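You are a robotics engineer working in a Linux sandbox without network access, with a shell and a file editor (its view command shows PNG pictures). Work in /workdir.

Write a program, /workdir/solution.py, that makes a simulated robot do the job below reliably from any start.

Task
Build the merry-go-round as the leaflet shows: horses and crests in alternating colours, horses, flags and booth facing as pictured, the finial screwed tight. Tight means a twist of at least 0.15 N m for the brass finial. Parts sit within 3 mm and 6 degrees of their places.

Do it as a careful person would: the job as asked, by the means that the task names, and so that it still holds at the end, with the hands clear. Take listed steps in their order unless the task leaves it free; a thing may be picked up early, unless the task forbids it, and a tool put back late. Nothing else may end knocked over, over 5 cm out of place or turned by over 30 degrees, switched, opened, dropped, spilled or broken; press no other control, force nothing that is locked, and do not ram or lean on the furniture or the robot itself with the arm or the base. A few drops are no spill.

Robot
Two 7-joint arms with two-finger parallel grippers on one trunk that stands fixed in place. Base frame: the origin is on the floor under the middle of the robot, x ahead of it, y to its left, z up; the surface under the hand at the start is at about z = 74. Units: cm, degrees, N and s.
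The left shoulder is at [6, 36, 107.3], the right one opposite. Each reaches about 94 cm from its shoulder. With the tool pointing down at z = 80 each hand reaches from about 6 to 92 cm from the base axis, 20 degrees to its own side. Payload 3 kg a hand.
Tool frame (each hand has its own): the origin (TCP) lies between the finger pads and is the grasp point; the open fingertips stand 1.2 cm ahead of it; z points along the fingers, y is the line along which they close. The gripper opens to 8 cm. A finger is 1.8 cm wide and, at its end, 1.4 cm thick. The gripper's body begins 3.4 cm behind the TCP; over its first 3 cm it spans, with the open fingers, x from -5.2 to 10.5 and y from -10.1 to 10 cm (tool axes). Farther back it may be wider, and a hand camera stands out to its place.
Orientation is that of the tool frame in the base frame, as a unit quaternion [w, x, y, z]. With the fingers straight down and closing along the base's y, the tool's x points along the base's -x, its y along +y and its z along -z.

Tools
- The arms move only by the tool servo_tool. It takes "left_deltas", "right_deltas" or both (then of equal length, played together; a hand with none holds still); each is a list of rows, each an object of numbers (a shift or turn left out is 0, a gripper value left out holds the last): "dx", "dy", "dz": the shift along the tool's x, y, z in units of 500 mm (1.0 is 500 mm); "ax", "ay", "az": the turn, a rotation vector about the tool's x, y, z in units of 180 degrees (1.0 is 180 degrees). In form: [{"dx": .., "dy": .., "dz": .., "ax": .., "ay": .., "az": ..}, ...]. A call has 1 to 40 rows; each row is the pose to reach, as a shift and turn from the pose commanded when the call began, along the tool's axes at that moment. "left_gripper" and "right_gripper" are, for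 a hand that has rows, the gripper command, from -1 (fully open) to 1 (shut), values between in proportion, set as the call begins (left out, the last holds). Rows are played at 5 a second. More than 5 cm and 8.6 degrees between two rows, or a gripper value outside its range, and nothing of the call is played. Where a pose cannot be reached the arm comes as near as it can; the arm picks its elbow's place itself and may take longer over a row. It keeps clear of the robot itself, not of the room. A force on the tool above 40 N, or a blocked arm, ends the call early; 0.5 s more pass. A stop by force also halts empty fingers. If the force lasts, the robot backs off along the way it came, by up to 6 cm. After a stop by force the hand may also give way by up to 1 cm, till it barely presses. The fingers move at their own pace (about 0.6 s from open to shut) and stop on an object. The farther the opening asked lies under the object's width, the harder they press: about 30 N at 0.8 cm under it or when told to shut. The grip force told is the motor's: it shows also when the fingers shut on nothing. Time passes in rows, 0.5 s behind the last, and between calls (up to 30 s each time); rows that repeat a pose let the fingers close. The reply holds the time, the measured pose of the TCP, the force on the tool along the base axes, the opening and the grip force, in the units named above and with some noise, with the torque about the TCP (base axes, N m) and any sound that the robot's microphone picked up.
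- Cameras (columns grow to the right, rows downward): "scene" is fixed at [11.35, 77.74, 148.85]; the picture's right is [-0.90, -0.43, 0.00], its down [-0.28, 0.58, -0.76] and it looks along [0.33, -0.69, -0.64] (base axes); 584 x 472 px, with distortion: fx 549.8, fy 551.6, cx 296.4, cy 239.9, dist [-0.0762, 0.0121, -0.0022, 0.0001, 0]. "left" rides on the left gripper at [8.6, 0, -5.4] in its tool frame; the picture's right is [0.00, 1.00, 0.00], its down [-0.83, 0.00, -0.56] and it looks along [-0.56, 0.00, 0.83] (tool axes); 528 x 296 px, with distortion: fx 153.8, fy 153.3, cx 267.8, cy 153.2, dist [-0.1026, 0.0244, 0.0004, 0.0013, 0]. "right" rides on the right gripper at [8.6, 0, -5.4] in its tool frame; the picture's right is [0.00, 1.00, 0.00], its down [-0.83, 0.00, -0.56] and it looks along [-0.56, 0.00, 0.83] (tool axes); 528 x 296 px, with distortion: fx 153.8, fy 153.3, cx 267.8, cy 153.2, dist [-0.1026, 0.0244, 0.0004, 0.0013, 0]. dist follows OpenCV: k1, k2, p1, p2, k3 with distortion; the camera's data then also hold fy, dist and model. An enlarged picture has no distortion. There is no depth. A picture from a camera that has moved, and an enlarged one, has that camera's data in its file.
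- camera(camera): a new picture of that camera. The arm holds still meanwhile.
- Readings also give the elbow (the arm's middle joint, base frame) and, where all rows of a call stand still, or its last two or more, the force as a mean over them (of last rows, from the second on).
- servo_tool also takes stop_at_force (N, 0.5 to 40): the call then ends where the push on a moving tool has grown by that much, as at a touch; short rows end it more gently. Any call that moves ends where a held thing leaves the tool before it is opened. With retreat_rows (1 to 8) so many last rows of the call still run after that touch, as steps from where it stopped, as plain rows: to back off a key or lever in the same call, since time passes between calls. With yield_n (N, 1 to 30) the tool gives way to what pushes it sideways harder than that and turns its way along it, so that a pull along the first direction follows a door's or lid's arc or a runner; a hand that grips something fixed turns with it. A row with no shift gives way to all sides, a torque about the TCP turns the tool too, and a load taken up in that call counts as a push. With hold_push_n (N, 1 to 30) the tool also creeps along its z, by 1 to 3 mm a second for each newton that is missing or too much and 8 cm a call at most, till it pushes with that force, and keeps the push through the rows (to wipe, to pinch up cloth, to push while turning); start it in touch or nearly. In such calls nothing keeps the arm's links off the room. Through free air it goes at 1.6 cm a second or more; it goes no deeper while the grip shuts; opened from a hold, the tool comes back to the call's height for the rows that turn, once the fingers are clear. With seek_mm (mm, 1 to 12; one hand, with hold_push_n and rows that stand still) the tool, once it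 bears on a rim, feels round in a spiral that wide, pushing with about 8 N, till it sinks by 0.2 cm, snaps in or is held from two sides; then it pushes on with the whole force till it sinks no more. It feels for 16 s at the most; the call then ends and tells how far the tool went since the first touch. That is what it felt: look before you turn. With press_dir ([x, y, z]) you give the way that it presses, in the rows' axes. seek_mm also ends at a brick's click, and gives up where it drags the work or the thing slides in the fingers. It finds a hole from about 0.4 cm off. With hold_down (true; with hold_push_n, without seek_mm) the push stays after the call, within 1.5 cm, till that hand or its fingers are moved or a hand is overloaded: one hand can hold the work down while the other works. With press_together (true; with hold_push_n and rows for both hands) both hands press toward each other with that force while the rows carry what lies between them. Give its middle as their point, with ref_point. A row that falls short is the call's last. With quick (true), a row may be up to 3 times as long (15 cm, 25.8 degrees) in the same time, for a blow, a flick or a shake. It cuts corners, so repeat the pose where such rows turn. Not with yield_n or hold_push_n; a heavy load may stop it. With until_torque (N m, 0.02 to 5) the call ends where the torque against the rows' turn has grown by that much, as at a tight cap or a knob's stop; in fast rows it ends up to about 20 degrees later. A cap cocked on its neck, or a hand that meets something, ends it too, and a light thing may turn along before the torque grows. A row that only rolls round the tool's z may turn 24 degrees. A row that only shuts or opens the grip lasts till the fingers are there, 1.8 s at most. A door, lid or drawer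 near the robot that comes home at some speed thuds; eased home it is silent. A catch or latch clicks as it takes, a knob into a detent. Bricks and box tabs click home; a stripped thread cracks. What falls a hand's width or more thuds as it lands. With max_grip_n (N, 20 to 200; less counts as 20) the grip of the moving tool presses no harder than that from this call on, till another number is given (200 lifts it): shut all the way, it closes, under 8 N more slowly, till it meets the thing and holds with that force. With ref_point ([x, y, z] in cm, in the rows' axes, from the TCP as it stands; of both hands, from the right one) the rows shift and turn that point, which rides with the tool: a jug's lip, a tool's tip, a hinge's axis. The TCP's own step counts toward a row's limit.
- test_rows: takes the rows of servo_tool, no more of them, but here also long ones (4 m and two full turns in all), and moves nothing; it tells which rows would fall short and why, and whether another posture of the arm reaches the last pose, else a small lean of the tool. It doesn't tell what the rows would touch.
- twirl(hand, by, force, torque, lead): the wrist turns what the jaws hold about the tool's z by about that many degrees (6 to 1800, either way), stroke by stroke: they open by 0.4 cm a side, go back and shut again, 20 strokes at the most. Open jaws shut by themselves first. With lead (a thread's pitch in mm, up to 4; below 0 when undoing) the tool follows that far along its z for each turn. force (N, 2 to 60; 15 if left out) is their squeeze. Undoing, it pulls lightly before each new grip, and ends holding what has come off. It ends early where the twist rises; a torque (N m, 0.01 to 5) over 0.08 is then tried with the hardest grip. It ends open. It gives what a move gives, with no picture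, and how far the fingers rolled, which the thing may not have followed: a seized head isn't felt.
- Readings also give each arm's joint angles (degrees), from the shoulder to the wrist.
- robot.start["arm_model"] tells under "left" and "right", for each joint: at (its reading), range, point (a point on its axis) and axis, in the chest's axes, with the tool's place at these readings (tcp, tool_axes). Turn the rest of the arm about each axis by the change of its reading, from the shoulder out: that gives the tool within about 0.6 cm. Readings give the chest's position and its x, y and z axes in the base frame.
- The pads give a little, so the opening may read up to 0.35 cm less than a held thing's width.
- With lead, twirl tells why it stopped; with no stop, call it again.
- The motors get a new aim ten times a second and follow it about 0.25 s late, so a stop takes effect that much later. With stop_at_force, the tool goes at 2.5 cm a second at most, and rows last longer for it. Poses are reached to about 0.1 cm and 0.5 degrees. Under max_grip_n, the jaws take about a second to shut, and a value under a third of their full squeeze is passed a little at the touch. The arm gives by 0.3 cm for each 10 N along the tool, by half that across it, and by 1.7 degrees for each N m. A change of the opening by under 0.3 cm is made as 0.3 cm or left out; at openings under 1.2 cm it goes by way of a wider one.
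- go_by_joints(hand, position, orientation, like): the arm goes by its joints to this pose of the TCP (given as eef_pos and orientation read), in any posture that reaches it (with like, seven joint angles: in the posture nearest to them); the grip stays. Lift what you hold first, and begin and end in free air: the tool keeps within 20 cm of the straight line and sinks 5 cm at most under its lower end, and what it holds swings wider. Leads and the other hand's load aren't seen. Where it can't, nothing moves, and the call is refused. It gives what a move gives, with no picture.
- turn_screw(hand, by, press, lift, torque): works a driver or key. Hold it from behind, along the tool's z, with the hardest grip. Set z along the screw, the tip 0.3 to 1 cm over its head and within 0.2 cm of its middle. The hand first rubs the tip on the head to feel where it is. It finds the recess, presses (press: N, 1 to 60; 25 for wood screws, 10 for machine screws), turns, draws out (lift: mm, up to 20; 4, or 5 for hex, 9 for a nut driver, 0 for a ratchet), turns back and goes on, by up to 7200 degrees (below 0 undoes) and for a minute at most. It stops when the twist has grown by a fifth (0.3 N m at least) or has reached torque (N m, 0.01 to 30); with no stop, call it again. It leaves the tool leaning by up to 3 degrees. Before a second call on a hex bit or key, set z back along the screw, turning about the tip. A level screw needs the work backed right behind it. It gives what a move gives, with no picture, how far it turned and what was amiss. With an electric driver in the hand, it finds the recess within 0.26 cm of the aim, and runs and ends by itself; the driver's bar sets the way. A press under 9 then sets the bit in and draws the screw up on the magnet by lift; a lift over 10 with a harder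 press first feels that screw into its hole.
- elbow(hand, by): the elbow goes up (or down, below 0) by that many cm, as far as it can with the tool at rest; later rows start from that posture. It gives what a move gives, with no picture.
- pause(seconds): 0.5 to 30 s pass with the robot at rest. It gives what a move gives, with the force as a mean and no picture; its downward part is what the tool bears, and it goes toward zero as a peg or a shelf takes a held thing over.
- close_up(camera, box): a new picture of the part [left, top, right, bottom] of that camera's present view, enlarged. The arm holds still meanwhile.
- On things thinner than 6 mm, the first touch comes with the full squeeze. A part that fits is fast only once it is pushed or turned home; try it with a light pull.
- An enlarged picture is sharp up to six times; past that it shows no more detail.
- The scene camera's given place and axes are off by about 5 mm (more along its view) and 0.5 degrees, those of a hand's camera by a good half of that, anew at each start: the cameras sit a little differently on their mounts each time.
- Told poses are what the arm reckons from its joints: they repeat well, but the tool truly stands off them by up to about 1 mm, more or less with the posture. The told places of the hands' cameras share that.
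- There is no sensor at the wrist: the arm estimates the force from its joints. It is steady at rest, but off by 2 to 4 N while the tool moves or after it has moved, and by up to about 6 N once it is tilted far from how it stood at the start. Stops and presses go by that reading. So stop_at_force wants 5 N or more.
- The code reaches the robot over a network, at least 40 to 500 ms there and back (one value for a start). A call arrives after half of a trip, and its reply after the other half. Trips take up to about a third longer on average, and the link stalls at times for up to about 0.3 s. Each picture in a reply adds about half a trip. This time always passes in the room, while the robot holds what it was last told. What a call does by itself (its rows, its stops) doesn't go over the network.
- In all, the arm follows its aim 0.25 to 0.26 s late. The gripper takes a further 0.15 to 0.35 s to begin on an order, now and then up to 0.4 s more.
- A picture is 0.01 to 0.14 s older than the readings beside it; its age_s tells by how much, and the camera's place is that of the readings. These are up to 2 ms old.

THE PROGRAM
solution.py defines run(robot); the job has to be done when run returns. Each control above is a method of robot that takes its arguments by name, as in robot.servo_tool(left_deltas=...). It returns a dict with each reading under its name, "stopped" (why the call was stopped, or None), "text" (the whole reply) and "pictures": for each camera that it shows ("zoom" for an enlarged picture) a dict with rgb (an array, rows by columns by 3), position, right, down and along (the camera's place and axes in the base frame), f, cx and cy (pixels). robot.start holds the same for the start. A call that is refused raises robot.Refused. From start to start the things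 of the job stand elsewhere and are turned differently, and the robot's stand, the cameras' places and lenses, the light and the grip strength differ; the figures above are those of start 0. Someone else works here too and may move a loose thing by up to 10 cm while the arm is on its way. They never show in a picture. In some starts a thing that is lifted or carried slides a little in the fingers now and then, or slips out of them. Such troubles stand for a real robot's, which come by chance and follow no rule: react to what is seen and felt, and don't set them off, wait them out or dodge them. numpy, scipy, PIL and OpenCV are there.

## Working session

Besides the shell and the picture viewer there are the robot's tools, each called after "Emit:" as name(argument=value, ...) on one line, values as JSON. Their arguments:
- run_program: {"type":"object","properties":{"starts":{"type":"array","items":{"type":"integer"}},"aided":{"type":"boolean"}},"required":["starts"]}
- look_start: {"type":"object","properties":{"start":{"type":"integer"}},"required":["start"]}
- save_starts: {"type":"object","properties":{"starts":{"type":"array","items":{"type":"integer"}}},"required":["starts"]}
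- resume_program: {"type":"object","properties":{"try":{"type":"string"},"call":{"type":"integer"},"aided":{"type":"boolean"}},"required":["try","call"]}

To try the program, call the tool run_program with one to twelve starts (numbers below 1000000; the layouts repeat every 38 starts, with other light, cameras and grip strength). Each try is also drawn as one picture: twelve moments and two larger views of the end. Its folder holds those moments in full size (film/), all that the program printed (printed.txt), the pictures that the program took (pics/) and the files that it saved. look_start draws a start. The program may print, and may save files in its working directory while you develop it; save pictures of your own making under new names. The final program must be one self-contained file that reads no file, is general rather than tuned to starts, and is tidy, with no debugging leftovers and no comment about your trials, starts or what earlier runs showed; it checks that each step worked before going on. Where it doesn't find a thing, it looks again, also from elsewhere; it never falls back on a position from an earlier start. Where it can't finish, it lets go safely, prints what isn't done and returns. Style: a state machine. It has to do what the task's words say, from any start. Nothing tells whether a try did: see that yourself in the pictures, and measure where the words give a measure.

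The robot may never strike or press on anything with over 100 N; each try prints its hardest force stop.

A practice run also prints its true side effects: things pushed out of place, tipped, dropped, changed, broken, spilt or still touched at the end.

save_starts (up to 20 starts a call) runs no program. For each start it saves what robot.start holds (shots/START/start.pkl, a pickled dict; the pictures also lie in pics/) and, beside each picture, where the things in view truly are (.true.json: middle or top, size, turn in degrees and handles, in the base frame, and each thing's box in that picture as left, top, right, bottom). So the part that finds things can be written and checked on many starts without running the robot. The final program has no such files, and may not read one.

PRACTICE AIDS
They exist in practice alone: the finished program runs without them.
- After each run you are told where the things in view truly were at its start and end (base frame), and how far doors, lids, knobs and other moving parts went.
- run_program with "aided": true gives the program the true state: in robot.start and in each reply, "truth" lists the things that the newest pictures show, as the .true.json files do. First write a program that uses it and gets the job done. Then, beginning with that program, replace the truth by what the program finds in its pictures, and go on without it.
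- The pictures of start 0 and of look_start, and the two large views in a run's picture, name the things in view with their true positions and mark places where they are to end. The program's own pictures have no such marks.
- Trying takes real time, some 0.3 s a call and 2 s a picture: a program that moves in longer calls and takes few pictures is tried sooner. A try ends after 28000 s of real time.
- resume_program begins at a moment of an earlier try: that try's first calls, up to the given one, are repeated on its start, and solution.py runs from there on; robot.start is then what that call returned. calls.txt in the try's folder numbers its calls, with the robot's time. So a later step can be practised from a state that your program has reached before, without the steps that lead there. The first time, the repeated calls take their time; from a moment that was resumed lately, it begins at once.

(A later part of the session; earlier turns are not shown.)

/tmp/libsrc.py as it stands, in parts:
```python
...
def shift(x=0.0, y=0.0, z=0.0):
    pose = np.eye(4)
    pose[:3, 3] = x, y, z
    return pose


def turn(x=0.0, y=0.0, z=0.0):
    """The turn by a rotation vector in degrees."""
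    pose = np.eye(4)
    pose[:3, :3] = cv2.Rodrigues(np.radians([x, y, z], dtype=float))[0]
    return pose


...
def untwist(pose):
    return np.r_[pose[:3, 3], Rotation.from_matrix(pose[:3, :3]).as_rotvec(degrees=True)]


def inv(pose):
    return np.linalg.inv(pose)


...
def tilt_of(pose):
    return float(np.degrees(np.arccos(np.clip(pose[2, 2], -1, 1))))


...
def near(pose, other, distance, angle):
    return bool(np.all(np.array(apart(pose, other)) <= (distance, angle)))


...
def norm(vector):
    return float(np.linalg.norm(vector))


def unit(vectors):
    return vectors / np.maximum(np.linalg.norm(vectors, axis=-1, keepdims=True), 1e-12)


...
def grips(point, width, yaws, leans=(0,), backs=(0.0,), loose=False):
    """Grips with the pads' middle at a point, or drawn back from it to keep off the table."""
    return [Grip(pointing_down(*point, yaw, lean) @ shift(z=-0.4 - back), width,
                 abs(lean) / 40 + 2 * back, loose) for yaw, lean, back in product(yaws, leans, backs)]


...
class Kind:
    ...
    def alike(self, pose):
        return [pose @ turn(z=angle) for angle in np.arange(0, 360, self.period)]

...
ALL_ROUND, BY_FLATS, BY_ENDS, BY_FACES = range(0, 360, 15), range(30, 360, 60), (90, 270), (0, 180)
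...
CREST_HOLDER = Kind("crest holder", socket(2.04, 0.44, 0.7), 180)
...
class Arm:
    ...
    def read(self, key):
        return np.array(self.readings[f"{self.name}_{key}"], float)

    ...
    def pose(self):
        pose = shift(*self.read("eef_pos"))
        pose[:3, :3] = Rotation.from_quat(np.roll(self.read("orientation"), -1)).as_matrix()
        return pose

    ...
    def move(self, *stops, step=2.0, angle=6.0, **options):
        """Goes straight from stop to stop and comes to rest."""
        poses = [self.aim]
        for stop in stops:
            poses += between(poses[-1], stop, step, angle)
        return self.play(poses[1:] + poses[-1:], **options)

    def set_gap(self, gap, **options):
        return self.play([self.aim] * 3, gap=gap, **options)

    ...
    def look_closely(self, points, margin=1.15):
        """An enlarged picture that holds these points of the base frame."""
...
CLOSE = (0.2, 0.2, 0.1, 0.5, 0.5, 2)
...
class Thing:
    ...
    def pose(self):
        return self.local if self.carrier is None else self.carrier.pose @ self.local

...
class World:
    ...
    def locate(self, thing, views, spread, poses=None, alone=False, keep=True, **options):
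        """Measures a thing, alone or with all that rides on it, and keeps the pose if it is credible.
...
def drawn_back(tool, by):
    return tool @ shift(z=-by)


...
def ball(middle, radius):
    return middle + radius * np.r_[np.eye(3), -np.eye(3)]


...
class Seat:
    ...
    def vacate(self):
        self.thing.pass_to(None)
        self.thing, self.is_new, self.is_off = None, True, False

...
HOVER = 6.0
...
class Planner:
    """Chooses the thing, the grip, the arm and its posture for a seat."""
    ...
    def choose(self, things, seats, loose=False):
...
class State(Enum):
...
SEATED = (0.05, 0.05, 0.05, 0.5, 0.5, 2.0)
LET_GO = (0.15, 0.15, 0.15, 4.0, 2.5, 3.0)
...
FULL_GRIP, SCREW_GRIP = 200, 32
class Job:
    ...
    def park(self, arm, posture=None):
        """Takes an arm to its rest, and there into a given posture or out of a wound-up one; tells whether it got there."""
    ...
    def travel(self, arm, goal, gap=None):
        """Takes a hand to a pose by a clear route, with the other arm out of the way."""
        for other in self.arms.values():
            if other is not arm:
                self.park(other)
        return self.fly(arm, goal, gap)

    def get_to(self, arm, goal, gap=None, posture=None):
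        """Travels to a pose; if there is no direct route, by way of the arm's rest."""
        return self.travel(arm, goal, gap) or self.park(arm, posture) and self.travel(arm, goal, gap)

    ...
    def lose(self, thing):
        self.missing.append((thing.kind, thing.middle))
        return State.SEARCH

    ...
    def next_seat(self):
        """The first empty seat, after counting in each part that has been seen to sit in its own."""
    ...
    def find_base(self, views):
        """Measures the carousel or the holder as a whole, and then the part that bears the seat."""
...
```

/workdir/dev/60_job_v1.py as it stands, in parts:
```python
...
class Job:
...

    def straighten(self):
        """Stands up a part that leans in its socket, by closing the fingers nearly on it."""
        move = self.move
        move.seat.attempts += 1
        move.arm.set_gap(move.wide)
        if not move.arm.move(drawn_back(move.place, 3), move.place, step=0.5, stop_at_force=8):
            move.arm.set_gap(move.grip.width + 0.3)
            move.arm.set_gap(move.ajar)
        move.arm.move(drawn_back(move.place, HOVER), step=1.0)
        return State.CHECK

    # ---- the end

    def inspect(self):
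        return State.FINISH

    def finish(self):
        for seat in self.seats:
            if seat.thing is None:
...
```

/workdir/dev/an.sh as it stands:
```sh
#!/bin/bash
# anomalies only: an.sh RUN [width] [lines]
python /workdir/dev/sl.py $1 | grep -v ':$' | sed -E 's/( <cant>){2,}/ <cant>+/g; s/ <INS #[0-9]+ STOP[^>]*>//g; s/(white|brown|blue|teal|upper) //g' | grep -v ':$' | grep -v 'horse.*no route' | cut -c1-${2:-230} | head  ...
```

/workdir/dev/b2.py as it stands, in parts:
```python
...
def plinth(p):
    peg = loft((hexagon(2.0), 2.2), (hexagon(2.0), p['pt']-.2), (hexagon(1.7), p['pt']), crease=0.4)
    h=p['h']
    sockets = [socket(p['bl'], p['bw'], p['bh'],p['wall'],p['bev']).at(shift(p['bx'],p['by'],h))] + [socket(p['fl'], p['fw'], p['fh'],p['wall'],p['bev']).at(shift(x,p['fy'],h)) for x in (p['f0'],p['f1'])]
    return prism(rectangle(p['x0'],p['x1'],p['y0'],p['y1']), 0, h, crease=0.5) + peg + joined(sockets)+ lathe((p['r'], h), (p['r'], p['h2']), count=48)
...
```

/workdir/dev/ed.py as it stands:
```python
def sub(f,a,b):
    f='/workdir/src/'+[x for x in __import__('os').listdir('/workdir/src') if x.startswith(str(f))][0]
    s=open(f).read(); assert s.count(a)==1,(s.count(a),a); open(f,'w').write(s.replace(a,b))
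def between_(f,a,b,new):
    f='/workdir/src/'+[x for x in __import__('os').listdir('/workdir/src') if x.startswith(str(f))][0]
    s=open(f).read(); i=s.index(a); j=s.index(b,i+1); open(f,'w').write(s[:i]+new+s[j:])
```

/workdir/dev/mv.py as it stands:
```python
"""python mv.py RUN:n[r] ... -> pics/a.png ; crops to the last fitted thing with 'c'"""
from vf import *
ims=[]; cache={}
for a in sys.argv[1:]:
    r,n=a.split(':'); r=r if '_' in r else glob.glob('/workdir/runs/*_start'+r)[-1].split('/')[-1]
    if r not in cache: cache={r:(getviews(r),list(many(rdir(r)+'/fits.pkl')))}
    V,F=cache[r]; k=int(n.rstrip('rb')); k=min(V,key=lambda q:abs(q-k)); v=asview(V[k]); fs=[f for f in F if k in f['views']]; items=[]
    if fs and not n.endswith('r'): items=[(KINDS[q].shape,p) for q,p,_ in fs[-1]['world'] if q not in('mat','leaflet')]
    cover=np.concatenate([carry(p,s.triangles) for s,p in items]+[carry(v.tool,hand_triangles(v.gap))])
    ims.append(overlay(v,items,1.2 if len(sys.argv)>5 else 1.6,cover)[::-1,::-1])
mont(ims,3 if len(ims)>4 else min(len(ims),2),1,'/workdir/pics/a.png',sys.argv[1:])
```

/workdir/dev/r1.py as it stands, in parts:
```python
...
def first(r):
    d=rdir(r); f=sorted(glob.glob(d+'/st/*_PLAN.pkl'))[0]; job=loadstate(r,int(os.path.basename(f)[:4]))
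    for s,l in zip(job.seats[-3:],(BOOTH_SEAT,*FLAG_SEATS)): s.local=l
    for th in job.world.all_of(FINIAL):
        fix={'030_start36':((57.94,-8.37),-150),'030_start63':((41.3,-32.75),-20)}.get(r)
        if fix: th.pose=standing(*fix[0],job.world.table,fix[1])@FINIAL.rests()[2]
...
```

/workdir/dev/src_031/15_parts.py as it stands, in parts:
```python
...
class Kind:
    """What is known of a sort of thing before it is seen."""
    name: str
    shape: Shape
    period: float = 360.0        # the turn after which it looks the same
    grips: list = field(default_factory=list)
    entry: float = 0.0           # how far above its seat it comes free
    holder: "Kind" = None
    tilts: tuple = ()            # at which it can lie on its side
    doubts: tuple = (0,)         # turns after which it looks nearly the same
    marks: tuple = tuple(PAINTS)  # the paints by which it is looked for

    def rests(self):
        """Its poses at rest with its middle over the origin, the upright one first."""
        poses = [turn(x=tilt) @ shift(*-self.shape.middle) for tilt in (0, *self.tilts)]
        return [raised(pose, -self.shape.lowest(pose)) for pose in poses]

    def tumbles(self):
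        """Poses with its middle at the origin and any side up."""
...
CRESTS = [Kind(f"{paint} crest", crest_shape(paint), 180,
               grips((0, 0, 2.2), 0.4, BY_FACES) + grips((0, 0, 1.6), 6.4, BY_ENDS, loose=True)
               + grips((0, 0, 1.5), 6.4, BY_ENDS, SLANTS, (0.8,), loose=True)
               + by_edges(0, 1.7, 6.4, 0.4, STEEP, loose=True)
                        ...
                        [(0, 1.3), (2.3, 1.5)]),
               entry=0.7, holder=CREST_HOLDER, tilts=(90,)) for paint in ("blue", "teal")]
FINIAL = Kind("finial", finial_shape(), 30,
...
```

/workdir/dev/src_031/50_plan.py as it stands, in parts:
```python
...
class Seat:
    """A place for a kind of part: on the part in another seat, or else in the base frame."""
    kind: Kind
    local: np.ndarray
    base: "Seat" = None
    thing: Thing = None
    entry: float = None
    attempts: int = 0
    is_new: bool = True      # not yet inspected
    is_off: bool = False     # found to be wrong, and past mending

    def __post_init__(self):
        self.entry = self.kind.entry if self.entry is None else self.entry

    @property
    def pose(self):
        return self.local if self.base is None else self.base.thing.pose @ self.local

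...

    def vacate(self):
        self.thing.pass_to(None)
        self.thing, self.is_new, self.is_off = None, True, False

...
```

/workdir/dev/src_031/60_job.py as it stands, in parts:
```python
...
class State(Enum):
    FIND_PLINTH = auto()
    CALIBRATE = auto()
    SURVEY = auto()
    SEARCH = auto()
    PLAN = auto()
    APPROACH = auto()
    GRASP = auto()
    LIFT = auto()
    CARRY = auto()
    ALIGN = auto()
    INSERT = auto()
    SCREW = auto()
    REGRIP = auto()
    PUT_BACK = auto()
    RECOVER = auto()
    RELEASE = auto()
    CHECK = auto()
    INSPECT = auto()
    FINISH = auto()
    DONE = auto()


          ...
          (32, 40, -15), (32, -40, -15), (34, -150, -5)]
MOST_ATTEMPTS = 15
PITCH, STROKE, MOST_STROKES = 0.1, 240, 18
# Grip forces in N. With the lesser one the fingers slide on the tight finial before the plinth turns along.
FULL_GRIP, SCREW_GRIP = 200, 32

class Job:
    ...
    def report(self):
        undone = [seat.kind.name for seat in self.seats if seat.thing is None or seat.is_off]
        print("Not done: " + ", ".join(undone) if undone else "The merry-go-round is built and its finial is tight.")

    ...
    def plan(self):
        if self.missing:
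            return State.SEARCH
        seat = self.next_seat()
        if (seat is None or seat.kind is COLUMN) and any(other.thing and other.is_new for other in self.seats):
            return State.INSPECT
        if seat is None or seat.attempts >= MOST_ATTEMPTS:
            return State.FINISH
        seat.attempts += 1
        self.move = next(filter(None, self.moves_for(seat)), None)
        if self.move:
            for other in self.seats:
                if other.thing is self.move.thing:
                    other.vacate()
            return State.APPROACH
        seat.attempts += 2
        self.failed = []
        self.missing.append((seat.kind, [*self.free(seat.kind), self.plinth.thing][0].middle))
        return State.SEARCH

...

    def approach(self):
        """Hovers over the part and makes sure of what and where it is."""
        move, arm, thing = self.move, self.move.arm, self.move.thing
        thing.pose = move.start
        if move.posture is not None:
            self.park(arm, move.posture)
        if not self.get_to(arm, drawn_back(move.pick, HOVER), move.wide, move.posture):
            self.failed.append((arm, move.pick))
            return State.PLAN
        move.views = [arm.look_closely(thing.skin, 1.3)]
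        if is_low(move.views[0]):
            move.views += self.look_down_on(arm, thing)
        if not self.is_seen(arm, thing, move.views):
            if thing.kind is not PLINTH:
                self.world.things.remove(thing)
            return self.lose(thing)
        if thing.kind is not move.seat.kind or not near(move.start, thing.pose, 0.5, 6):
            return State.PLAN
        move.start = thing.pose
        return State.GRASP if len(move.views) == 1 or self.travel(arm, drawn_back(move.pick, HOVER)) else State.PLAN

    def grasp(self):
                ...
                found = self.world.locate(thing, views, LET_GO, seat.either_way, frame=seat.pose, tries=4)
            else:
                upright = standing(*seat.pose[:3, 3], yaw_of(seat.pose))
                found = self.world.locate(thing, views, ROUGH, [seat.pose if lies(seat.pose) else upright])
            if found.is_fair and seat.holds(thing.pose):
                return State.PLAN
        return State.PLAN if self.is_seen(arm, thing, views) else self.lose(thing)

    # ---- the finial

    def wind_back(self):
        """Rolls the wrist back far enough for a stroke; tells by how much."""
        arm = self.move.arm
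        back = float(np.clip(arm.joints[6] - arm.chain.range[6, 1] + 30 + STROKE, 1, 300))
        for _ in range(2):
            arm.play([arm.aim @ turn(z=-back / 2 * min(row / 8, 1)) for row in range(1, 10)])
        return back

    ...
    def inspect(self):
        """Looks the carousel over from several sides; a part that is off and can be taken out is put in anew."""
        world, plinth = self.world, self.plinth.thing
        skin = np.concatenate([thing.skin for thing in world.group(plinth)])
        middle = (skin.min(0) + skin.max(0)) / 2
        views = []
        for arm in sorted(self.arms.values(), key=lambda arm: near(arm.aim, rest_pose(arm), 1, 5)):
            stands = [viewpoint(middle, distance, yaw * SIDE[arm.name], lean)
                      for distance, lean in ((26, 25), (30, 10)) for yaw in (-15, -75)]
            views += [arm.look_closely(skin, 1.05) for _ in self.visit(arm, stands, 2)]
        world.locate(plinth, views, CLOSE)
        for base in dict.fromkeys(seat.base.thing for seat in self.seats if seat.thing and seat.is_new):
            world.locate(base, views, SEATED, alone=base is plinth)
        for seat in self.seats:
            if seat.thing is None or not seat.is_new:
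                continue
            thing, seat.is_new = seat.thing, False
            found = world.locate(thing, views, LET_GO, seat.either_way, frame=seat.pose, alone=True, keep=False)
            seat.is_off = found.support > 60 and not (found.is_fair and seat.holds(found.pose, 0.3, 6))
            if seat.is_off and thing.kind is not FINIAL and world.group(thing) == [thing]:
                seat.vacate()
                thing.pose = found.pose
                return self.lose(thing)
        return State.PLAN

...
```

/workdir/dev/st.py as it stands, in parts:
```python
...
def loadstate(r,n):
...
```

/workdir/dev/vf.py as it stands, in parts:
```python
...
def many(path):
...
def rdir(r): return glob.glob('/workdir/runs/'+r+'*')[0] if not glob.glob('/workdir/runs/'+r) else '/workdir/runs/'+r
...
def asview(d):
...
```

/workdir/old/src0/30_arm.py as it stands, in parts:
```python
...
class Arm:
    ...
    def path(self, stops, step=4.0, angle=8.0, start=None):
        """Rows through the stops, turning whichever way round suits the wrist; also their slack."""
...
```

```bash
cd /workdir; ls runs/031_start49 runs/031_start49/film | head -40 | tr '\n' ' '; ls runs/031_start62/st | tr '\n' ' ' | cut -c1-900; cd dev; python mv.py 62:322r 62:327r 62:330r 62:330
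```

```text
runs/031_start49: calls.txt film film.png fits.pkl log.txt pics printed.txt solution.py st views.pkl  runs/031_start49/film: 00_0s.png 01_50s.png 02_85s.png 03_177s.png 04_253s.png 05_405s.png 06_562s.png 07_817s.png 08_958s.png 09_1183s.png 10_1384s.png 11_1679s.png 0024_SURVEY.pkl 0059_PLAN.pkl 0071_CARRY.pkl 0073_ALIGN.pkl 0081_PLAN.pkl 0092_CARRY.pkl 0100_ALIGN.pkl 0108_PLAN.pkl 0117_CARRY.pkl 0119_ALIGN.pkl 0127_PLAN.pkl 0136_CARRY.pkl 0138_ALIGN.pkl 0146_PLAN.pkl 0155_CARRY.pkl 0158_ALIGN.pkl 0166_PLAN.pkl 0176_CARRY.pkl 0179_ALIGN.pkl 0187_PLAN.pkl 0197_CARRY.pkl 0199_ALIGN.pkl 0207_PLAN.pkl 0216_CARRY.pkl 0218_ALIGN.pkl 0226_INSPECT.pkl 0226_PLAN.pkl 0241_PLAN.pkl 0253_CARRY.pkl 0255_ALIGN.pkl 0263_PLAN.pkl 0272_CARRY.pkl 0280_ALIGN.pkl 0288_PLAN.pkl 0297_CARRY.pkl 0299_ALIGN.pkl 0307_PLAN.pkl 0317_CARRY.pkl 0319_ALIGN.pkl 0330_PLAN.pkl 0339_CARRY.pkl 0341_ALIGN.pkl 0342_PUT_BACK.pkl 0353_PLAN.pkl 0353_SEARCH.pkl 0369_PLAN.pkl 0380_PLAN.pkl 0384_PLAN.pkl 0392_PLAN.pkl 0403_SEARCH.pkl 0425_PLAN.pkl 0441_PLAN.pkl 0450_PLAN.pkl 0459_PLAN.pkl 0470_CARRY.pkl 0472_ALIGN.pkl 0480_PLAN.pkl 0489_CARRY.pkl 0491_ALIGN.pkl 0492_PUT_BACK.pkl 0500_PLAN.pkl
```

View /workdir/pics/a.png

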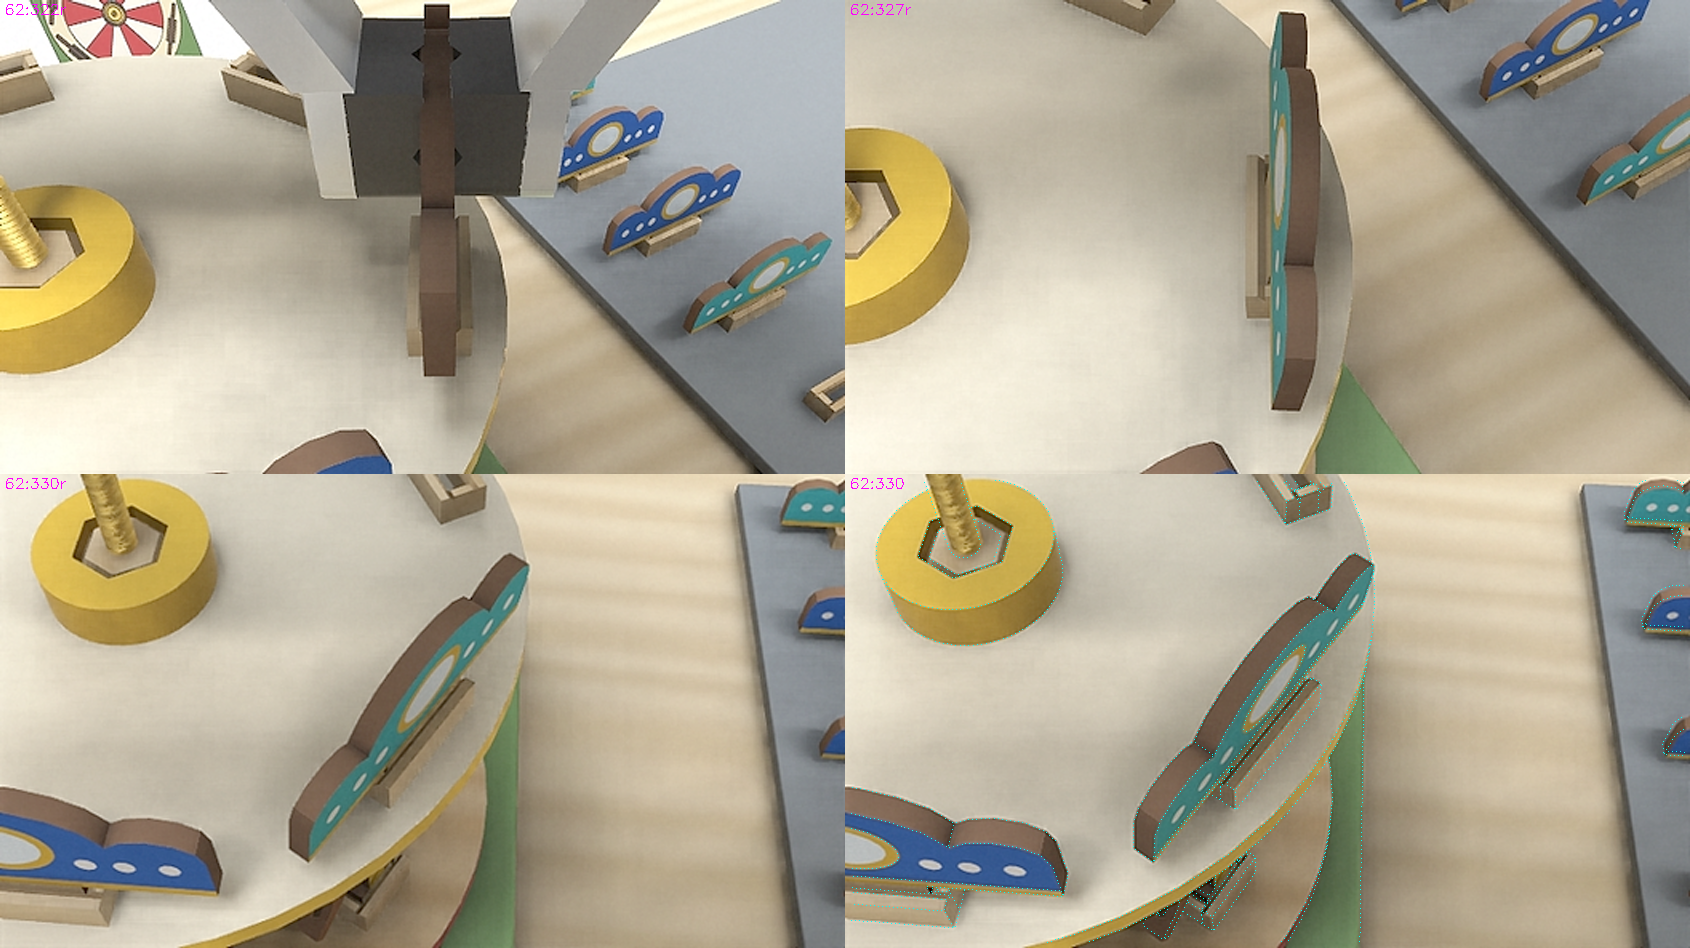

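```bash
cd /workdir/dev; cat > s2.py <<'E'
from vf import *
for d in sorted(sum((glob.glob('/workdir/runs/'+a+'*') for a in sys.argv[1:]),[])):
    F=list(many(d+'/fits.pkl')); multi=[f for f in F if len(f['views'])>=3 and f['pose'] is not None]
    last=[f for f in multi if f['kind']=='canopy' and f['pose'][2,3]>83]
    if not last: continue
    v=last[-1]['views']; out=[]; col=[f for f in multi if f['views']==v and f['kind']=='canopy'][-1]['pose']
    for k in ('crest','flag'):
      for f in multi:
        if f['views']==v and k in f['kind']:
            r=unit((f['pose']-col)[:2,3]); out.append('%5.1f'%np.degrees(f['pose'][:2,2]@r))
      out.append('|')
    print(d[-11:],' '.join(out))
E
python s2.py 027 030 031
```

```text
027_start78   0.2   1.5  -0.8   0.1  -0.4   1.2 |   3.7  -0.0 |
027_start81  -0.7   1.2   0.0  -0.3  -0.3   1.7 |  -1.3  -0.4 |
027_start86   0.2   1.3  -0.2  -3.1  -0.4   1.5 |   3.7   0.6 |
027_start90  -0.6   1.1  -0.7  -0.4  -0.2   1.3 |  -0.0  -0.4 |
027_start92   0.1   1.7  -0.1  -0.8   3.1   1.5 |   0.4   0.1 |
030_start28  -5.6   5.2  -4.5  -0.4   0.2  -4.0 |   0.2   4.8 |
030_start29   0.4   0.6   0.3  -0.2  -0.6   0.5 |  -3.5   2.7 |
030_start30  -0.2   1.4  -0.5   0.4  -0.5   3.3 |   3.5  -4.2 |
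030_start32   0.1  -4.3  -3.8   0.0   3.6   1.0 |   0.3  -0.1 |
030_start34   0.2   1.4   1.3  -4.1  -0.9   0.0 | |
031_start49   6.2 | |
031_start51   0.7   1.0  -0.2  -0.4  -0.1   1.5 |   0.3   0.4 |
031_start53  -4.1  -4.8   1.0  -0.4  -0.8  -1.0 |  -3.9   0.3 |
031_start55   0.4   1.3  -0.1  -0.4  -0.4   1.2 |   0.2   0.3 |
031_start56   5.0   1.6   0.6  -0.7  -0.0  -1.0 |  -0.3  -0.4 |
031_start69   5.8   5.2  -4.7  -3.1  -3.9   0.7 |   0.2  -0.9 |
031_start74  -0.8   1.3   0.6  -3.3  -0.6   4.1 |  -0.9  -0.6 |
031_start75   0.3   2.0  -0.4  -0.8   2.6   1.0 |   0.1   4.2 |
```

```bash
cd /workdir; cat > dev/h3.py <<'E'
def hook(job,state):
    arm=job.arms['right']; th=job.move.thing; seat=job.move.seat; W=job.world
    def tr(tag):
        v=arm.look_closely(np.r_[th.skin, ball(seat.pose[:3,3],4)],1.1)
        T=min([t for t in job.robot.truth if 'crest' in t['name']],key=lambda t:norm(seat.pose[:3,3]-t['centre']))
        f=W.locate(th,[v],LET_GO,seat.either_way,frame=seat.pose,tries=4,keep=False)
        print(tag,{k:T[k] for k in T if k in('centre','tilt','yaw','up')},untwist(inv(seat.pose)@f.pose)[[1,2,3]].round(2))
        return T
    print(tr('start'))
    place=job.move.place
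    for off in (0,0.06,-0.06,0.12,-0.12):
        job.travel(arm,drawn_back(place,HOVER),2.4); job.find_base([arm.look_closely(ball(seat.pose[:3,3],4),1.1)])
        place=job.move.place
        arm.move(drawn_back(place,3),place@shift(y=off),step=0.5,stop_at_force=8)
        arm.set_gap(0.0,max_grip_n=20); arm.set_gap(2.2); arm.move(drawn_back(arm.aim,2),drawn_back(arm.aim,HOVER),step=1.0); tr('pinch %.2f'%off)
    for side in (1,-1):
        arm.move(drawn_back(place,3),place,step=0.5); arm.move(place@shift(y=side*1.15),step=0.1); arm.move(place,step=0.1)
        arm.move(drawn_back(arm.aim,2),drawn_back(arm.aim,HOVER),step=1.0); tr('push %d'%side)
    return State.DONE
E
echo "{'resume':'/workdir/runs/031_start62/st/0330_PLAN.pkl','hook':'/workdir/dev/h3.py'}" > dev/cfg.txt; dev/an.sh 031_start53 300 8; grep -c . runs/031_start53/log.txt; grep "^APPROACH.*plinth" runs/031_start53/log.txt
```

```text
== 031_start53
 FIND_PLINTH m0.84 m0.87 (booth [ 42.86 -44.35 74.99] yaw -103 tilt 88) (finial [ 48.11 -38.12 75.89] yaw 109 tilt 90)
#58 plinth r REST y-168>0: [APP plinth v64 e0.08 p0.36 BAD d[-0.66 1.54 -0.02 0.65 0.02 0.8 ]] SEARCH [SEA plinth v86 e0.83 p0.97 d[ 5.57 -6.66 -0.03 -0.01 -0.06 -0.5 ]]
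#86 plinth l REST y-168>0: <CAR #100 STOP stopped in ro> RECOVER SEARCH [SEA plinth v119 e0.85 p0.97 d[ 0.26 0.03 0.01 0.16 0.12 -12.76]]
#119 platform l y-11>9: <CAR no route>
#250 horse l y-0>-110: INSPECT
#286 column r y7>9: [APP column v292 e0.92 p0.93 d[ 0.01 -0.01 0.08 0.06 0.47 -5.03]]
#308 deck r y9>-21: <CAR no route>
1044
APPROACH call 58 real 200 plinth right REST at [58.11  0.35 76.83] yaws -168 0 leans 0 0 cost 1.23 None
APPROACH call 86 real 245 plinth left REST at [63.68 -6.31 76.8 ] yaws -168 0 leans 0 0 cost 1.89 None
```

Emit:
resume_program(try="031_start62", call=330, aided=true)

```text
start 62: the program ran to its end; ended at 646 s after 51 calls; force stops 0; side effects: none; picture: runs/032_start62/film.png
truly, at the start (base frame, cm): fairground plinth middle [63.4, -4.8, 76.9], turned 119.0 degrees; round platform middle [71.9, 37.5, 75.8], turned -78.0 degrees; carousel horse middle [58.0, 37.5, 78.6], turned -96.0 degrees; carousel horse middle [52.1, 31.0, 78.6], turned -96.0 degrees; carousel horse middle [72.9, 16.8, 78.6], turned -96.0 degrees; carousel horse middle [52.8, 38.0, 78.6], turned -96.0 degrees; carousel horse middle [68.3, 17.3, 78.6], turned -96.0 degrees; carousel horse middle [63.8, 17.8, 78.6], turned -96.0 degrees; centre column middle [57.1, -34.9, 80.3], turned 13.0 degrees; upper deck middle [73.8, -40.6, 75.5], turned 141.0 degrees; painted crest middle [52.5, -23.2, 76.3], turned -90.0 degrees; painted crest middle [57.1, -23.2, 76.3], turned -90.0 degrees; painted crest middle [66.3, -23.2, 76.3], turned -90.0 degrees; painted crest middle [61.7, -23.2, 76.3], turned -90.0 degrees; painted crest middle [70.9, -23.2, 76.3], turned -90.0 degrees; painted crest middle [75.5, -23.2, 76.3], turned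 -90.0 degrees
truly, at the end (base frame, cm): fairground plinth middle [61.4, -2.8, 76.9], turned -90.0 degrees; round platform middle [63.2, -2.8, 77.3], turned -90.0 degrees; carousel horse middle [65.8, 2.0, 80.7], turned 151.0 degrees; carousel horse middle [68.6, -2.6, 80.7], turned 90.0 degrees; carousel horse middle [66.0, -7.4, 80.7], turned 30.0 degrees; carousel horse middle [60.4, 1.8, 80.7], turned -150.0 degrees; carousel horse middle [57.8, -2.8, 80.7], turned -90.0 degrees; carousel horse middle [60.6, -7.5, 80.7], turned -30.0 degrees; centre column middle [63.1, -2.7, 84.0], turned 30.0 degrees; upper deck middle [63.1, -2.7, 85.6], turned 150.0 degrees; painted crest middle [56.3, -2.7, 86.9], turned -90.0 degrees; painted crest middle [59.7, -8.8, 86.9], turned -30.0 degrees; painted crest middle [66.3, -23.2, 76.3], turned -90.0 degrees; painted crest middle [61.7, -23.2, 76.3], turned -90.0 degrees; painted crest middle [70.9, -23.2, 76.3], turned -90.0 degrees; painted crest middle [75.5, -23.2, 76.3], turned -90.0 degrees
start {'centre': [59.6, -8.8, 86.9], 'yaw': -31.0, 'tilt': 8} [0.06 0.05 7.55]
{'name': 'painted crest', 'centre': [59.6, -8.8, 86.9], 'size': [6.4, 0.4, 3.2], 'yaw': -31.0, 'tilt': 8, 'foot_top_z': [85.3, 88.6]}
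pinch 0.00 {'centre': [59.7, -8.6, 86.9], 'yaw': -30.0, 'tilt': 0} [-0.02  0.07 -0.26]
pinch 0.06 {'centre': [59.8, -8.6, 86.9], 'yaw': -31.0, 'tilt': 0} [ 0.07  0.04 -0.32]
pinch -0.06 {'centre': [59.7, -8.6, 86.9], 'yaw': -31.0, 'tilt': 0} [-0.05  0.04 -0.32]
pinch 0.12 {'centre': [59.7, -8.8, 86.9], 'yaw': -30.0, 'tilt': 8} [0.1  0.05 7.3 ]
pinch -0.12 {'centre': [59.7, -8.7, 86.9], 'yaw': -30.0, 'tilt': 0} [-0.1   0.04 -0.76]
push 1 {'centre': [59.8, -8.5, 86.9], 'yaw': -30.0, 'tilt': 8} [-0.    0.07 -7.87]
push -1 {'centre': [59.7, -8.8, 86.9], 'yaw': -30.0, 'tilt': 8} [0.04 0.04 7.16]
Not done: teal crest, blue crest, teal crest, blue crest, teal crest, canopy, finial, booth, flag, flag
seated 10 attempts 21111111111000000000 calls 381 real 54 cpu 4
```

```bash
cd /workdir; sed -n '/^class Fit/,/^def rib_shift/p' src/20_fit.py; cat dev/vf.py | head -30
```

```text
class Fit:
    """Parameters that put a shape on its picture, with the shares of edges and paint that agree."""
    values: np.ndarray = None
    edges: float = 0.0
    paint: float = 0.0
    support: float = 0.0
    dabs: int = 0
    pose: np.ndarray = None

    @property
    def merit(self):
        paint = (self.paint * self.dabs + 0.5) / (self.dabs + 1)
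        return (self.edges + 0.5 * paint) * self.support / (self.support + 10)

    @property
    def is_sure(self):
        return self.edges > 0.62 and self.merit > 0.9

    @property
    def is_fair(self):
        return self.edges > 0.42 and self.merit > 0.62


def best(fits, bias=0.0):
    """The fit that explains the most, with a bias for the first. Edges that one of them hides count as half seen."""
    fits = list(fits)
    most = max(found.support for found in fits) + 1e-9
    return max(fits, key=lambda found: found.merit + bias * (found is fits[0])
               - max(found.edges - 0.5, 0) * (1 - found.support / most))


class Problem:
    """Shapes seen in views, as (shape, view, cover), whose poses follow from some parameters."""

    def __init__(self, sightings, poses_for, spread):
        self.sightings, self.poses_for, self.spread = sightings, poses_for, np.array(spread, float)

    def sights(self, values, spacing):
        """Each sight, with its poses for a small change of each parameter."""
        nudged = zip(*(self.poses_for(values + NUDGE * step) for step in np.eye(len(values))))
        return [(Sight(shape, pose, view, cover, spacing), poses)
                for (shape, view, cover), pose, poses in zip(self.sightings, self.poses_for(values), nudged)]

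    def best_step(self, values, steps, blur, penalty=0.0):
        sights = self.sights(values, 6.0)
        edges, paint = sum(sight.match(nudged, steps, blur) for sight, nudged in sights)
        scores = (edges / (sum(sight.weight.sum() for sight, _ in sights) + 15)
                  + 0.6 * paint / (sum(len(sight.dabs) for sight, _ in sights) + 3) - penalty)
        return values + steps[scores.argmax()], float(scores.max())

    def search(self, values, spread):
        """Narrows down on the best match by ever smaller random steps."""
        shape, view, _ = self.sightings[0]
        scale = view.scale(carry(self.poses_for(values)[0], shape.middle))
        spread = np.array(spread, float)
        while True:
            blur = 0.4 * norm(spread * np.repeat([1, np.radians(shape.radius) / 2], 3))
            steps = RANDOM.normal(size=(500, 6)) * spread * (np.arange(500) > 0)[:, None]
            values, _ = self.best_step(values, steps, blur, 0.003 * (((values + steps) / self.spread) ** 2).sum(1))
            spread *= 0.5
            if blur * scale < 2:
                return values

    def adjust(self, values, reaches=(4, 2.5, 2)):
        """Draws the spots onto the edges near them by robust least squares."""
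        for reach in reaches:
            sights = [(sight, nudged) for sight, nudged in self.sights(values, 4.0) if len(sight.spots)]
            if not sights:
                return Fit(values)
            slopes = np.concatenate([(s.moves(s.spots, nudged) * s.across).sum(2).T / NUDGE for s, nudged in sights])
            sights = [sight for sight, _ in sights]
            weight = np.concatenate([sight.weight for sight in sights])
            cuts = np.cumsum([len(sight.spots) for sight in sights])[:-1]
            for sight in sights:
                sight.scan(reach)
            step = np.zeros(len(values))
            for width in reach / 2 * np.linspace(1, 0.5, 5):
                expected = slopes @ step
                offset, clear = np.concatenate(
                    [s.nearest_edges(e, width) for s, e in zip(sights, np.split(expected, cuts))], axis=1)
                trust = 0.5 * weight * clear / (1 + ((offset - expected) / (0.6 * width)) ** 2) ** 2
                step = np.linalg.solve(slopes.T @ (slopes * trust[:, None]) + np.diag(self.spread ** -2),
                                       slopes.T @ (trust * offset) - values / self.spread ** 2)
            values = values + step
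        agreeing = (weight * clear * (np.abs(offset - slopes @ step) < 1)).sum()
        paint = np.concatenate([s.view.feature(0, s.view.project(s.dabs), 2 + s.paints) for s in sights])
        return Fit(values, agreeing / weight.sum(), paint.sum() / max(len(paint), 1), weight.sum(), len(paint))


def posing(sightings, pose, spread, frame=None):
    """The problem of one shape's pose, which may be off by a spread in the axes of a frame."""
    frame = shift(*carry(pose, sightings[0][0].middle)) if frame is None else frame
    local = inv(frame) @ pose
    return Problem(sightings, lambda values: [frame @ twist(values) @ local] * len(sightings), spread)


def fit(sightings, pose, spread, frame=None, tries=2):
    """The best fit from the given pose and from searches round it."""
    if not sightings:
        return Fit()
    problem, start = posing(sightings, pose, spread, frame), np.zeros(6)
    fits = [problem.adjust(start)]
    while len(fits) <= tries and (len(fits) == 1 or max(f.edges for f in fits) < 0.7):
        fits.append(problem.adjust(problem.search(start, problem.spread)))
    found = best(fits)
    found.pose = problem.poses_for(found.values)[0]
    return found
"""view fits: python dev/vf.py RUN n1 n2 ... ; suffix r = raw, b = before pose"""
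import sys; sys.path.insert(0,'/workdir/dev')
from lib import *
KINDS={k.name:k for k in [MAT,LEAFLET,HORSE_HOLDER,CREST_HOLDER,FLAG_HOLDER,PLINTH,PLATFORM,DECK,CANOPY,COLUMN,*HORSES,*CRESTS,FINIAL,BOOTH,FLAG]}
def many(path):
    with open(path,'rb') as f:
        while True:
            try: yield pickle.load(f)
            except EOFError: return
def rdir(r): return glob.glob('/workdir/runs/'+r+'*')[0] if not glob.glob('/workdir/runs/'+r) else '/workdir/runs/'+r
def getviews(r):
    out={}
    for d in many(rdir(r)+'/views.pkl'):
        out[d['n']]=d
    return out
def asview(d):
    v=View({**d['pic'],'rgb':cv2.imdecode(d['png'],1)},d['tool'],d['mount'],d['gap'],d['cast']); v.n=d['n']; return v
if __name__=='__main__':
    V=getviews(sys.argv[1]); F=list(many(rdir(sys.argv[1])+'/fits.pkl')); ims=[]
    for a in sys.argv[2:]:
        n=int(a.rstrip('rb')); v=asview(V[n]); fs=[f for f in F if n in f['views']]; items=[]
        if fs and not a.endswith('r'):
            items=[(KINDS[k].shape,p) for k,p,_ in fs[-1]['world'] if k not in('mat','leaflet')]
        cover=np.concatenate([carry(p,s.triangles) for s,p in items]+[carry(v.tool,hand_triangles(v.gap))])
        ims.append(overlay(v,items,1.5,cover)[::-1,::-1])
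    mont(ims,2 if len(ims)>1 else 1,1,'/workdir/pics/a.png',sys.argv[2:])
```

```bash
cd /workdir/dev; cat > s3.py <<'E'
from st import *
import os
for r in sys.argv[1:]:
    d=rdir(r); f=sorted(glob.glob(d+'/st/*_INSPECT.pkl'))[-1]; n=int(os.path.basename(f)[:4]); job=loadstate(r,n); W=job.world
    F=list(many(d+'/fits.pkl')); vs=[x['views'] for x in F if x['kind']=='plinth' and x['views'][0]>n][0]
    V=[asview(x) for x in many(d+'/views.pkl') if x['n'] in vs]
    pl=job.plinth.thing; W.locate(pl,V,CLOSE)
    for base in dict.fromkeys(seat.base.thing for seat in job.seats if seat.thing and seat.is_new): W.locate(base,V,SEATED,alone=base is pl)
    out=[]
    for seat in job.seats[9:15]:
        if seat.thing is None: continue
        P=[seat.pose@shift(z=0.35)@turn(x=a)@shift(z=-0.3) for a in (0,8,-8)]
        fs=[W.locate(seat.thing,V,(0.1,0.07,0.1,1.5,1,2),[p],frame=seat.pose,alone=True,keep=False,tries=0) for p in P]
        b=W.locate(seat.thing,V,LET_GO,P,frame=seat.pose,alone=True,keep=False)
        out.append('%s>%4.1f'%('/'.join('%2d'%(100*x.edges) for x in fs),untwist(inv(seat.pose)@b.pose)[3]))
    print(r[-5:],len(V),' | '.join(out),flush=True)
E
python s3.py 030_start28 030_start32 030_start34 031_start49 031_start51 031_start53 031_start56 031_start69 031_start74 031_start75
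```

```text
art28 3 57/52/82>-7.6 | 62/87/51> 5.7 | 47/42/78>-8.2 | 93/60/61>-0.7 | 82/56/53>-0.0 | 60/60/85>-4.0
art32 3 86/57/53> 0.3 | 63/41/84>-4.3 | 49/52/81>-4.0 | 85/56/53>-0.3 | 69/88/49> 7.8 | 84/63/63> 1.2
art34 3 81/48/57> 0.4 | 91/51/55> 0.7 | 86/47/58> 0.5 | 46/37/78>-4.5 | 72/51/56>-0.0 | 84/57/69> 0.1
art49 4 47/68/42> 6.1 | 56/73/44> 9.5 | 67/67/47> 2.2 | 53/45/72>-8.1 | 71/49/49> 0.3 | 75/46/49> 0.7
art51 4 70/42/50> 0.3 | 75/47/52> 1.2 | 71/46/54>-0.2 | 76/56/50>-0.6 | 72/46/53>-0.1 | 70/47/55> 3.6
art53 4 49/39/83>-7.5 | 60/44/83>-7.6 | 84/47/58> 0.9 | 83/55/65>-0.6 | 82/57/54>-0.9 | 86/57/65>-0.9
art56 4 46/69/44> 5.2 | 71/60/55> 1.4 | 65/42/41> 0.5 | 64/46/44>-0.8 | 67/45/55>-0.4 | 59/46/51>-1.0
art69 4 52/69/46> 8.0 | 48/73/47> 9.6 | 51/35/73>-7.6 | 52/42/70>-7.7 | 52/47/71>-4.7 | 73/51/54> 0.4
art74 4 60/52/41> 0.3 | 66/58/54> 0.9 | 64/40/43> 0.4 | 52/36/64>-7.7 | 57/42/52>-0.3 | 57/66/44> 9.2
art75 4 68/50/48> 0.2 | 80/59/50> 1.7 | 67/40/45>-0.3 | 68/45/49>-0.8 | 53/67/48> 7.0 | 70/53/50> 1.4
```

```bash
cd /workdir/dev; python - <<'E'
from ed import *
sub(15,'''    tilts: tuple = ()            # at which it can lie on its side
''','''    tilts: tuple = ()            # at which it can lie on its side
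    leans: tuple = ()            # at which it can stay leaning in its socket
''')
sub(15,'''               grips((0, 0, 2.2), 0.4, BY_FACES) + grips((0, 0, 1.6), 6.4, BY_ENDS, loose=True)
''','''               grips((0, 0, 2.2), 0.4, BY_FACES, backs=(0, 1.15)) + grips((0, 0, 2.5), 0.4, BY_FACES, (-45, 45))
               + grips((0, 0, 1.6), 6.4, BY_ENDS, loose=True)
''')
sub(15,'''entry=0.7, holder=CREST_HOLDER, tilts=(90,)) for''','''entry=0.7, holder=CREST_HOLDER, tilts=(90,), leans=(8, -8)) for''')
sub(50,'''    @property
    def either_way(self):
        return [self.pose, self.pose @ turn(z=180)]

    def holds(self, pose, distance=0.25, angle=4.5):
        return any(near(other, self.pose, distance, angle) for other in self.kind.alike(pose))
''','''    @property
    def stances(self):
        """The ways in which a part may come to stand here, the right one first."""
        leaning = [self.pose @ shift(z=0.35) @ turn(x=lean) @ shift(z=-0.3) for lean in self.kind.leans]
        return [self.pose, self.pose @ turn(z=180), *leaning]

    @property
    def is_askew(self):
        return self.thing is not None and not self.holds(self.thing.pose, 1, 4.5)

    def holds(self, pose, distance=0.25, angle=None):
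        """Whether a part at this pose is in the seat. In a socket it may still lean."""
        angle = angle or (12 if self.kind.holder else 4.5)
        return any(near(other, self.pose, distance, angle) for other in self.kind.alike(pose))
''')
E
grep -n "either_way\|holds(" ../src/*.py; grep -n "class View" -A32 ../src/20_fit.py
```

```text
../src/50_plan.py:136:        return self.thing is not None and not self.holds(self.thing.pose, 1, 4.5)
../src/50_plan.py:138:    def holds(self, pose, distance=0.25, angle=None):
../src/60_job.py:224:                if seat.thing is None and seat.holds(thing.pose) and (seat.kind is not FINIAL or self.is_tight):
../src/60_job.py:447:                found = self.world.locate(thing, views, LET_GO, seat.either_way, frame=seat.pose, tries=4)
../src/60_job.py:451:            if found.is_fair and seat.holds(thing.pose):
../src/60_job.py:534:            found = world.locate(thing, views, LET_GO, seat.either_way, frame=seat.pose, alone=True, keep=False)
../src/60_job.py:535:            seat.is_off = found.support > 60 and not (found.is_fair and seat.holds(found.pose, 0.3, 6))
13:class View:
14-    """A picture with its lens, the pose of the hand that took it, and the camera's mount."""
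15-
16-    def __init__(self, picture, tool, mount, gap, cast=(0.0, 0.0)):
17-        self.rgb = np.ascontiguousarray(picture["rgb"])
18-        self.tool, self.mount, self.gap, self.cast = tool, mount, gap, np.float32(cast)
19-        self.focal = np.array([picture["f"], picture.get("fy", picture["f"])], float)
20-        self.centre = np.array([picture["cx"], picture["cy"]], float) - 0.5
21-        self.dist = np.array(picture.get("dist", np.zeros(5)), float)
22-        self.size = np.array(self.rgb.shape[1::-1])
23-
24-    @property
25-    def camera(self):
26-        return self.tool @ self.mount
27-
28-    @cached_property
29-    def log(self):
30-        return np.log(cv2.GaussianBlur(self.rgb.astype(np.float32), (0, 0), 0.6) + 20)
31-
32-    @cached_property
33-    def pyramid(self):
34-        """At halving sizes: two channels for the way that edges run, then one for each paint."""
35-        smooth = cv2.GaussianBlur(self.log, (0, 0), 0.6)
36-        grey = smooth.mean(2, keepdims=True)
37-        smooth = np.concatenate([grey, 1.7 * (smooth - grey)], axis=2)
38-        gx, gy = (cv2.Sobel(smooth, -1, *order, scale=0.125) for order in ((1, 0), (0, 1)))
39-        xx, xy, yy = (gx * gx).sum(2), (gx * gy).sum(2), (gy * gy).sum(2)
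40-        edges = np.stack([xx - yy, 2 * xy], -1) / (xx + yy + 2 * FAINT_EDGE ** 2)[..., None]
41-        hue = hues(cv2.GaussianBlur(self.rgb, (0, 0), 0.7)) - self.cast
42-        off = np.stack([np.min([((hue - np.float32(h)) ** 2).sum(2) for h in samples], axis=0)
43-                        for samples in PAINTS.values()], -1)
44-        likeness = np.exp((off.min(2, keepdims=True) - off) / 0.02)
45-        levels = [np.concatenate([edges, likeness / likeness.sum(2, keepdims=True)], axis=2)]
```

```bash
cd /workdir/dev; python - <<'E'
from ed import *
between_(50,'''    @property
    def is_askew(self):''','''    def vacate(self):''','''    @property
    def is_askew(self):
        return bool(self.thing and self.kind.holder) and tilt_of(inv(self.pose) @ self.thing.pose) > 4.5

    def holds(self, pose, distance=0.25, angle=4.5):
        """Whether a part at this pose is in the seat. In a socket it may still be askew."""
        return any(near(other, self.pose, distance, angle + 7 * bool(self.kind.holder)) for other in self.kind.alike(pose))

''')
sub(50,'''    attempts: int = 0
''','''    attempts: int = 0
    pinches: int = 0
''')
sub(60,'''    CHECK = auto()
''','''    CHECK = auto()
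    STRAIGHTEN = auto()
''')
sub(60,'MOST_ATTEMPTS = 15\n','MOST_ATTEMPTS, MOST_PINCHES = 15, 6\n')
sub(60,'if seat.thing is None or seat.is_off]','if seat.thing is None or seat.is_off or seat.is_askew]')
sub(60,'''        seat = self.next_seat()
        if (seat is None''','''        seat = self.next_seat()
        for other in self.seats:
            if other.is_askew and other.pinches < MOST_PINCHES:
                other.pinches += 1
                self.move = Planner(self.world, self.arms.values(), [], 0.0).choose([other.thing], [(other, 0.0)])
                if self.move:
                    return State.STRAIGHTEN
        if (seat is None''')
sub(60,'''        if move.posture is not None:
            self.park(arm, move.posture)
        if not self.get_to(arm, drawn_back(move.pick, HOVER), move.wide, move.posture):
            self.failed.append((arm, move.pick))
            return State.PLAN
''','''        if not self.hover(move.pick):
            self.failed.append((arm, move.pick))
            return State.PLAN
''')
sub(60,'''    def approach(self):''','''    def hover(self, tool):
        """Takes the open hand of a move to just short of a pose."""
        move = self.move
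        if move.posture is not None:
            self.park(move.arm, move.posture)
        return self.get_to(move.arm, drawn_back(tool, HOVER), move.wide, move.posture)

    def approach(self):''')
sub(60,'LET_GO, seat.either_way, frame=seat.pose, tries=4)','LET_GO, seat.stances, frame=seat.pose, tries=4)')
sub(60,'''    # ---- the finial
''','''    def straighten(self):
        """Pinches a part that leans in its socket, which stands it upright. The jolt may tip its neighbours."""
        move, arm, seat = self.move, self.move.arm, self.move.seat
        if not self.hover(move.place):
            return State.PLAN
        for back in (2.0, 0.0):
            views = [arm.look_closely(ball(seat.pose[:3, 3], 5), 1.0)]
            if not self.find_base(views) or arm.move(drawn_back(move.place, back), step=0.5, stop_at_force=8):
                break
        else:
            arm.set_gap(0.0, max_grip_n=PINCH_GRIP)
        for other in self.seats:
            other.is_new |= other.base is seat.base
        seat.vacate()
        return State.RELEASE

    # ---- the finial
''')
sub(60,'''FULL_GRIP, SCREW_GRIP = 200, 32''','''FULL_GRIP, SCREW_GRIP, PINCH_GRIP = 200, 32, 20''')
sub(60,'''        world.locate(plinth, views, CLOSE)
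        for base in''','''        world.locate(plinth, views, CLOSE)
        for view in views:
            found = world.locate(plinth, [view], CLOSE, keep=False)
            view.tool = plinth.pose @ inv(found.pose) @ view.tool if found.is_fair else view.tool
        for base in''')
sub(60,'''LET_GO, seat.either_way, frame=seat.pose, alone=True, keep=False)
''','''LET_GO, seat.stances, frame=seat.pose, alone=True, keep=False)
''')
sub(60,'''                return self.lose(thing)
        return State.PLAN

    def finish''','''                return self.lose(thing)
            if thing.kind.holder and found.is_fair and not seat.is_off:
                thing.pose = found.pose
        return State.PLAN

    def finish''')
E
python - <<'E'
s=open('/workdir/dev/s3.py').read()
s=s.replace("W.locate(pl,V,CLOSE)\n","""W.locate(pl,V,CLOSE)
    for v in V:
        f=W.locate(pl,[v],CLOSE,keep=False); v.tool=pl.pose@inv(f.pose)@v.tool
""")
open('/workdir/dev/s3.py','w').write(s)
E
python s3.py 030_start28 030_start32 031_start49 031_start51 031_start53 031_start56 031_start69 031_start74 031_start75
```

```text
art28 3 60/53/87>-5.4 | 59/83/48> 5.5 | 43/40/81>-8.4 | 87/65/57>-0.2 | 83/60/51>-0.5 | 60/52/85>-4.9
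art32 3 85/56/53> 0.1 | 62/41/86>-4.3 | 46/47/79>-4.2 | 85/53/50>-0.1 | 59/86/56> 7.9 | 83/59/63> 0.9
art49 4 44/79/45> 6.2 | 56/74/47> 9.4 | 67/70/53> 1.9 | 59/55/83>-3.9 | 74/49/50> 0.2 | 77/48/48> 0.3
art51 4 74/46/48> 0.6 | 78/52/54> 1.4 | 76/50/55>-0.2 | 78/52/46>-0.3 | 77/45/52>-0.3 | 76/45/55> 3.3
art53 4 60/49/81>-7.4 | 63/58/81>-7.6 | 80/47/58> 0.9 | 81/55/54>-0.4 | 84/58/51>-0.5 | 89/56/53>-0.5
art56 4 49/69/46> 5.9 | 77/51/55> 1.0 | 63/43/44> 1.0 | 72/50/49>-0.6 | 66/44/55>-0.7 | 56/40/46> 1.2
art69 4 48/72/45> 5.8 | 45/64/47> 8.8 | 57/37/60>-3.3 | 49/35/77>-8.4 | 45/39/71>-8.1 | 75/52/56> 0.7
art74 4 71/56/43>-0.6 | 78/48/58> 1.5 | 64/42/45> 0.2 | 48/46/78>-8.1 | 69/45/51>-0.5 | 52/67/49> 4.8
art75 4 72/46/49> 0.7 | 79/58/57> 1.2 | 66/39/43>-0.1 | 67/43/48>-0.1 | 53/68/48> 3.6 | 76/51/49> 1.4
```

```bash
cd /workdir/dev; grep -A12 "^INSPECT" ../runs/031_start69/log.txt | grep "fit plinth" | tail -1 | cut -c1-80; n=$(grep -A22 "^INSPECT" ../runs/031_start69/log.txt | grep "fit plinth" | tail -1 | sed -E 's/.*v\[([^]]*)\].*/\1/; s/,//g'); echo $n; a=""; for k in $n; do a="$a 69:$k"; done; python mv.py $a; ls ../runs/031_start69/st | tail -3
```

```text
    fit plinth      v[653, 656, 662, 665] s0.05 e 0.70 p 0.95 n 1095 d [ 0.04  0
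653 656 662 665
0650_INSPECT.pkl
0650_PLAN.pkl
0665_PLAN.pkl
```

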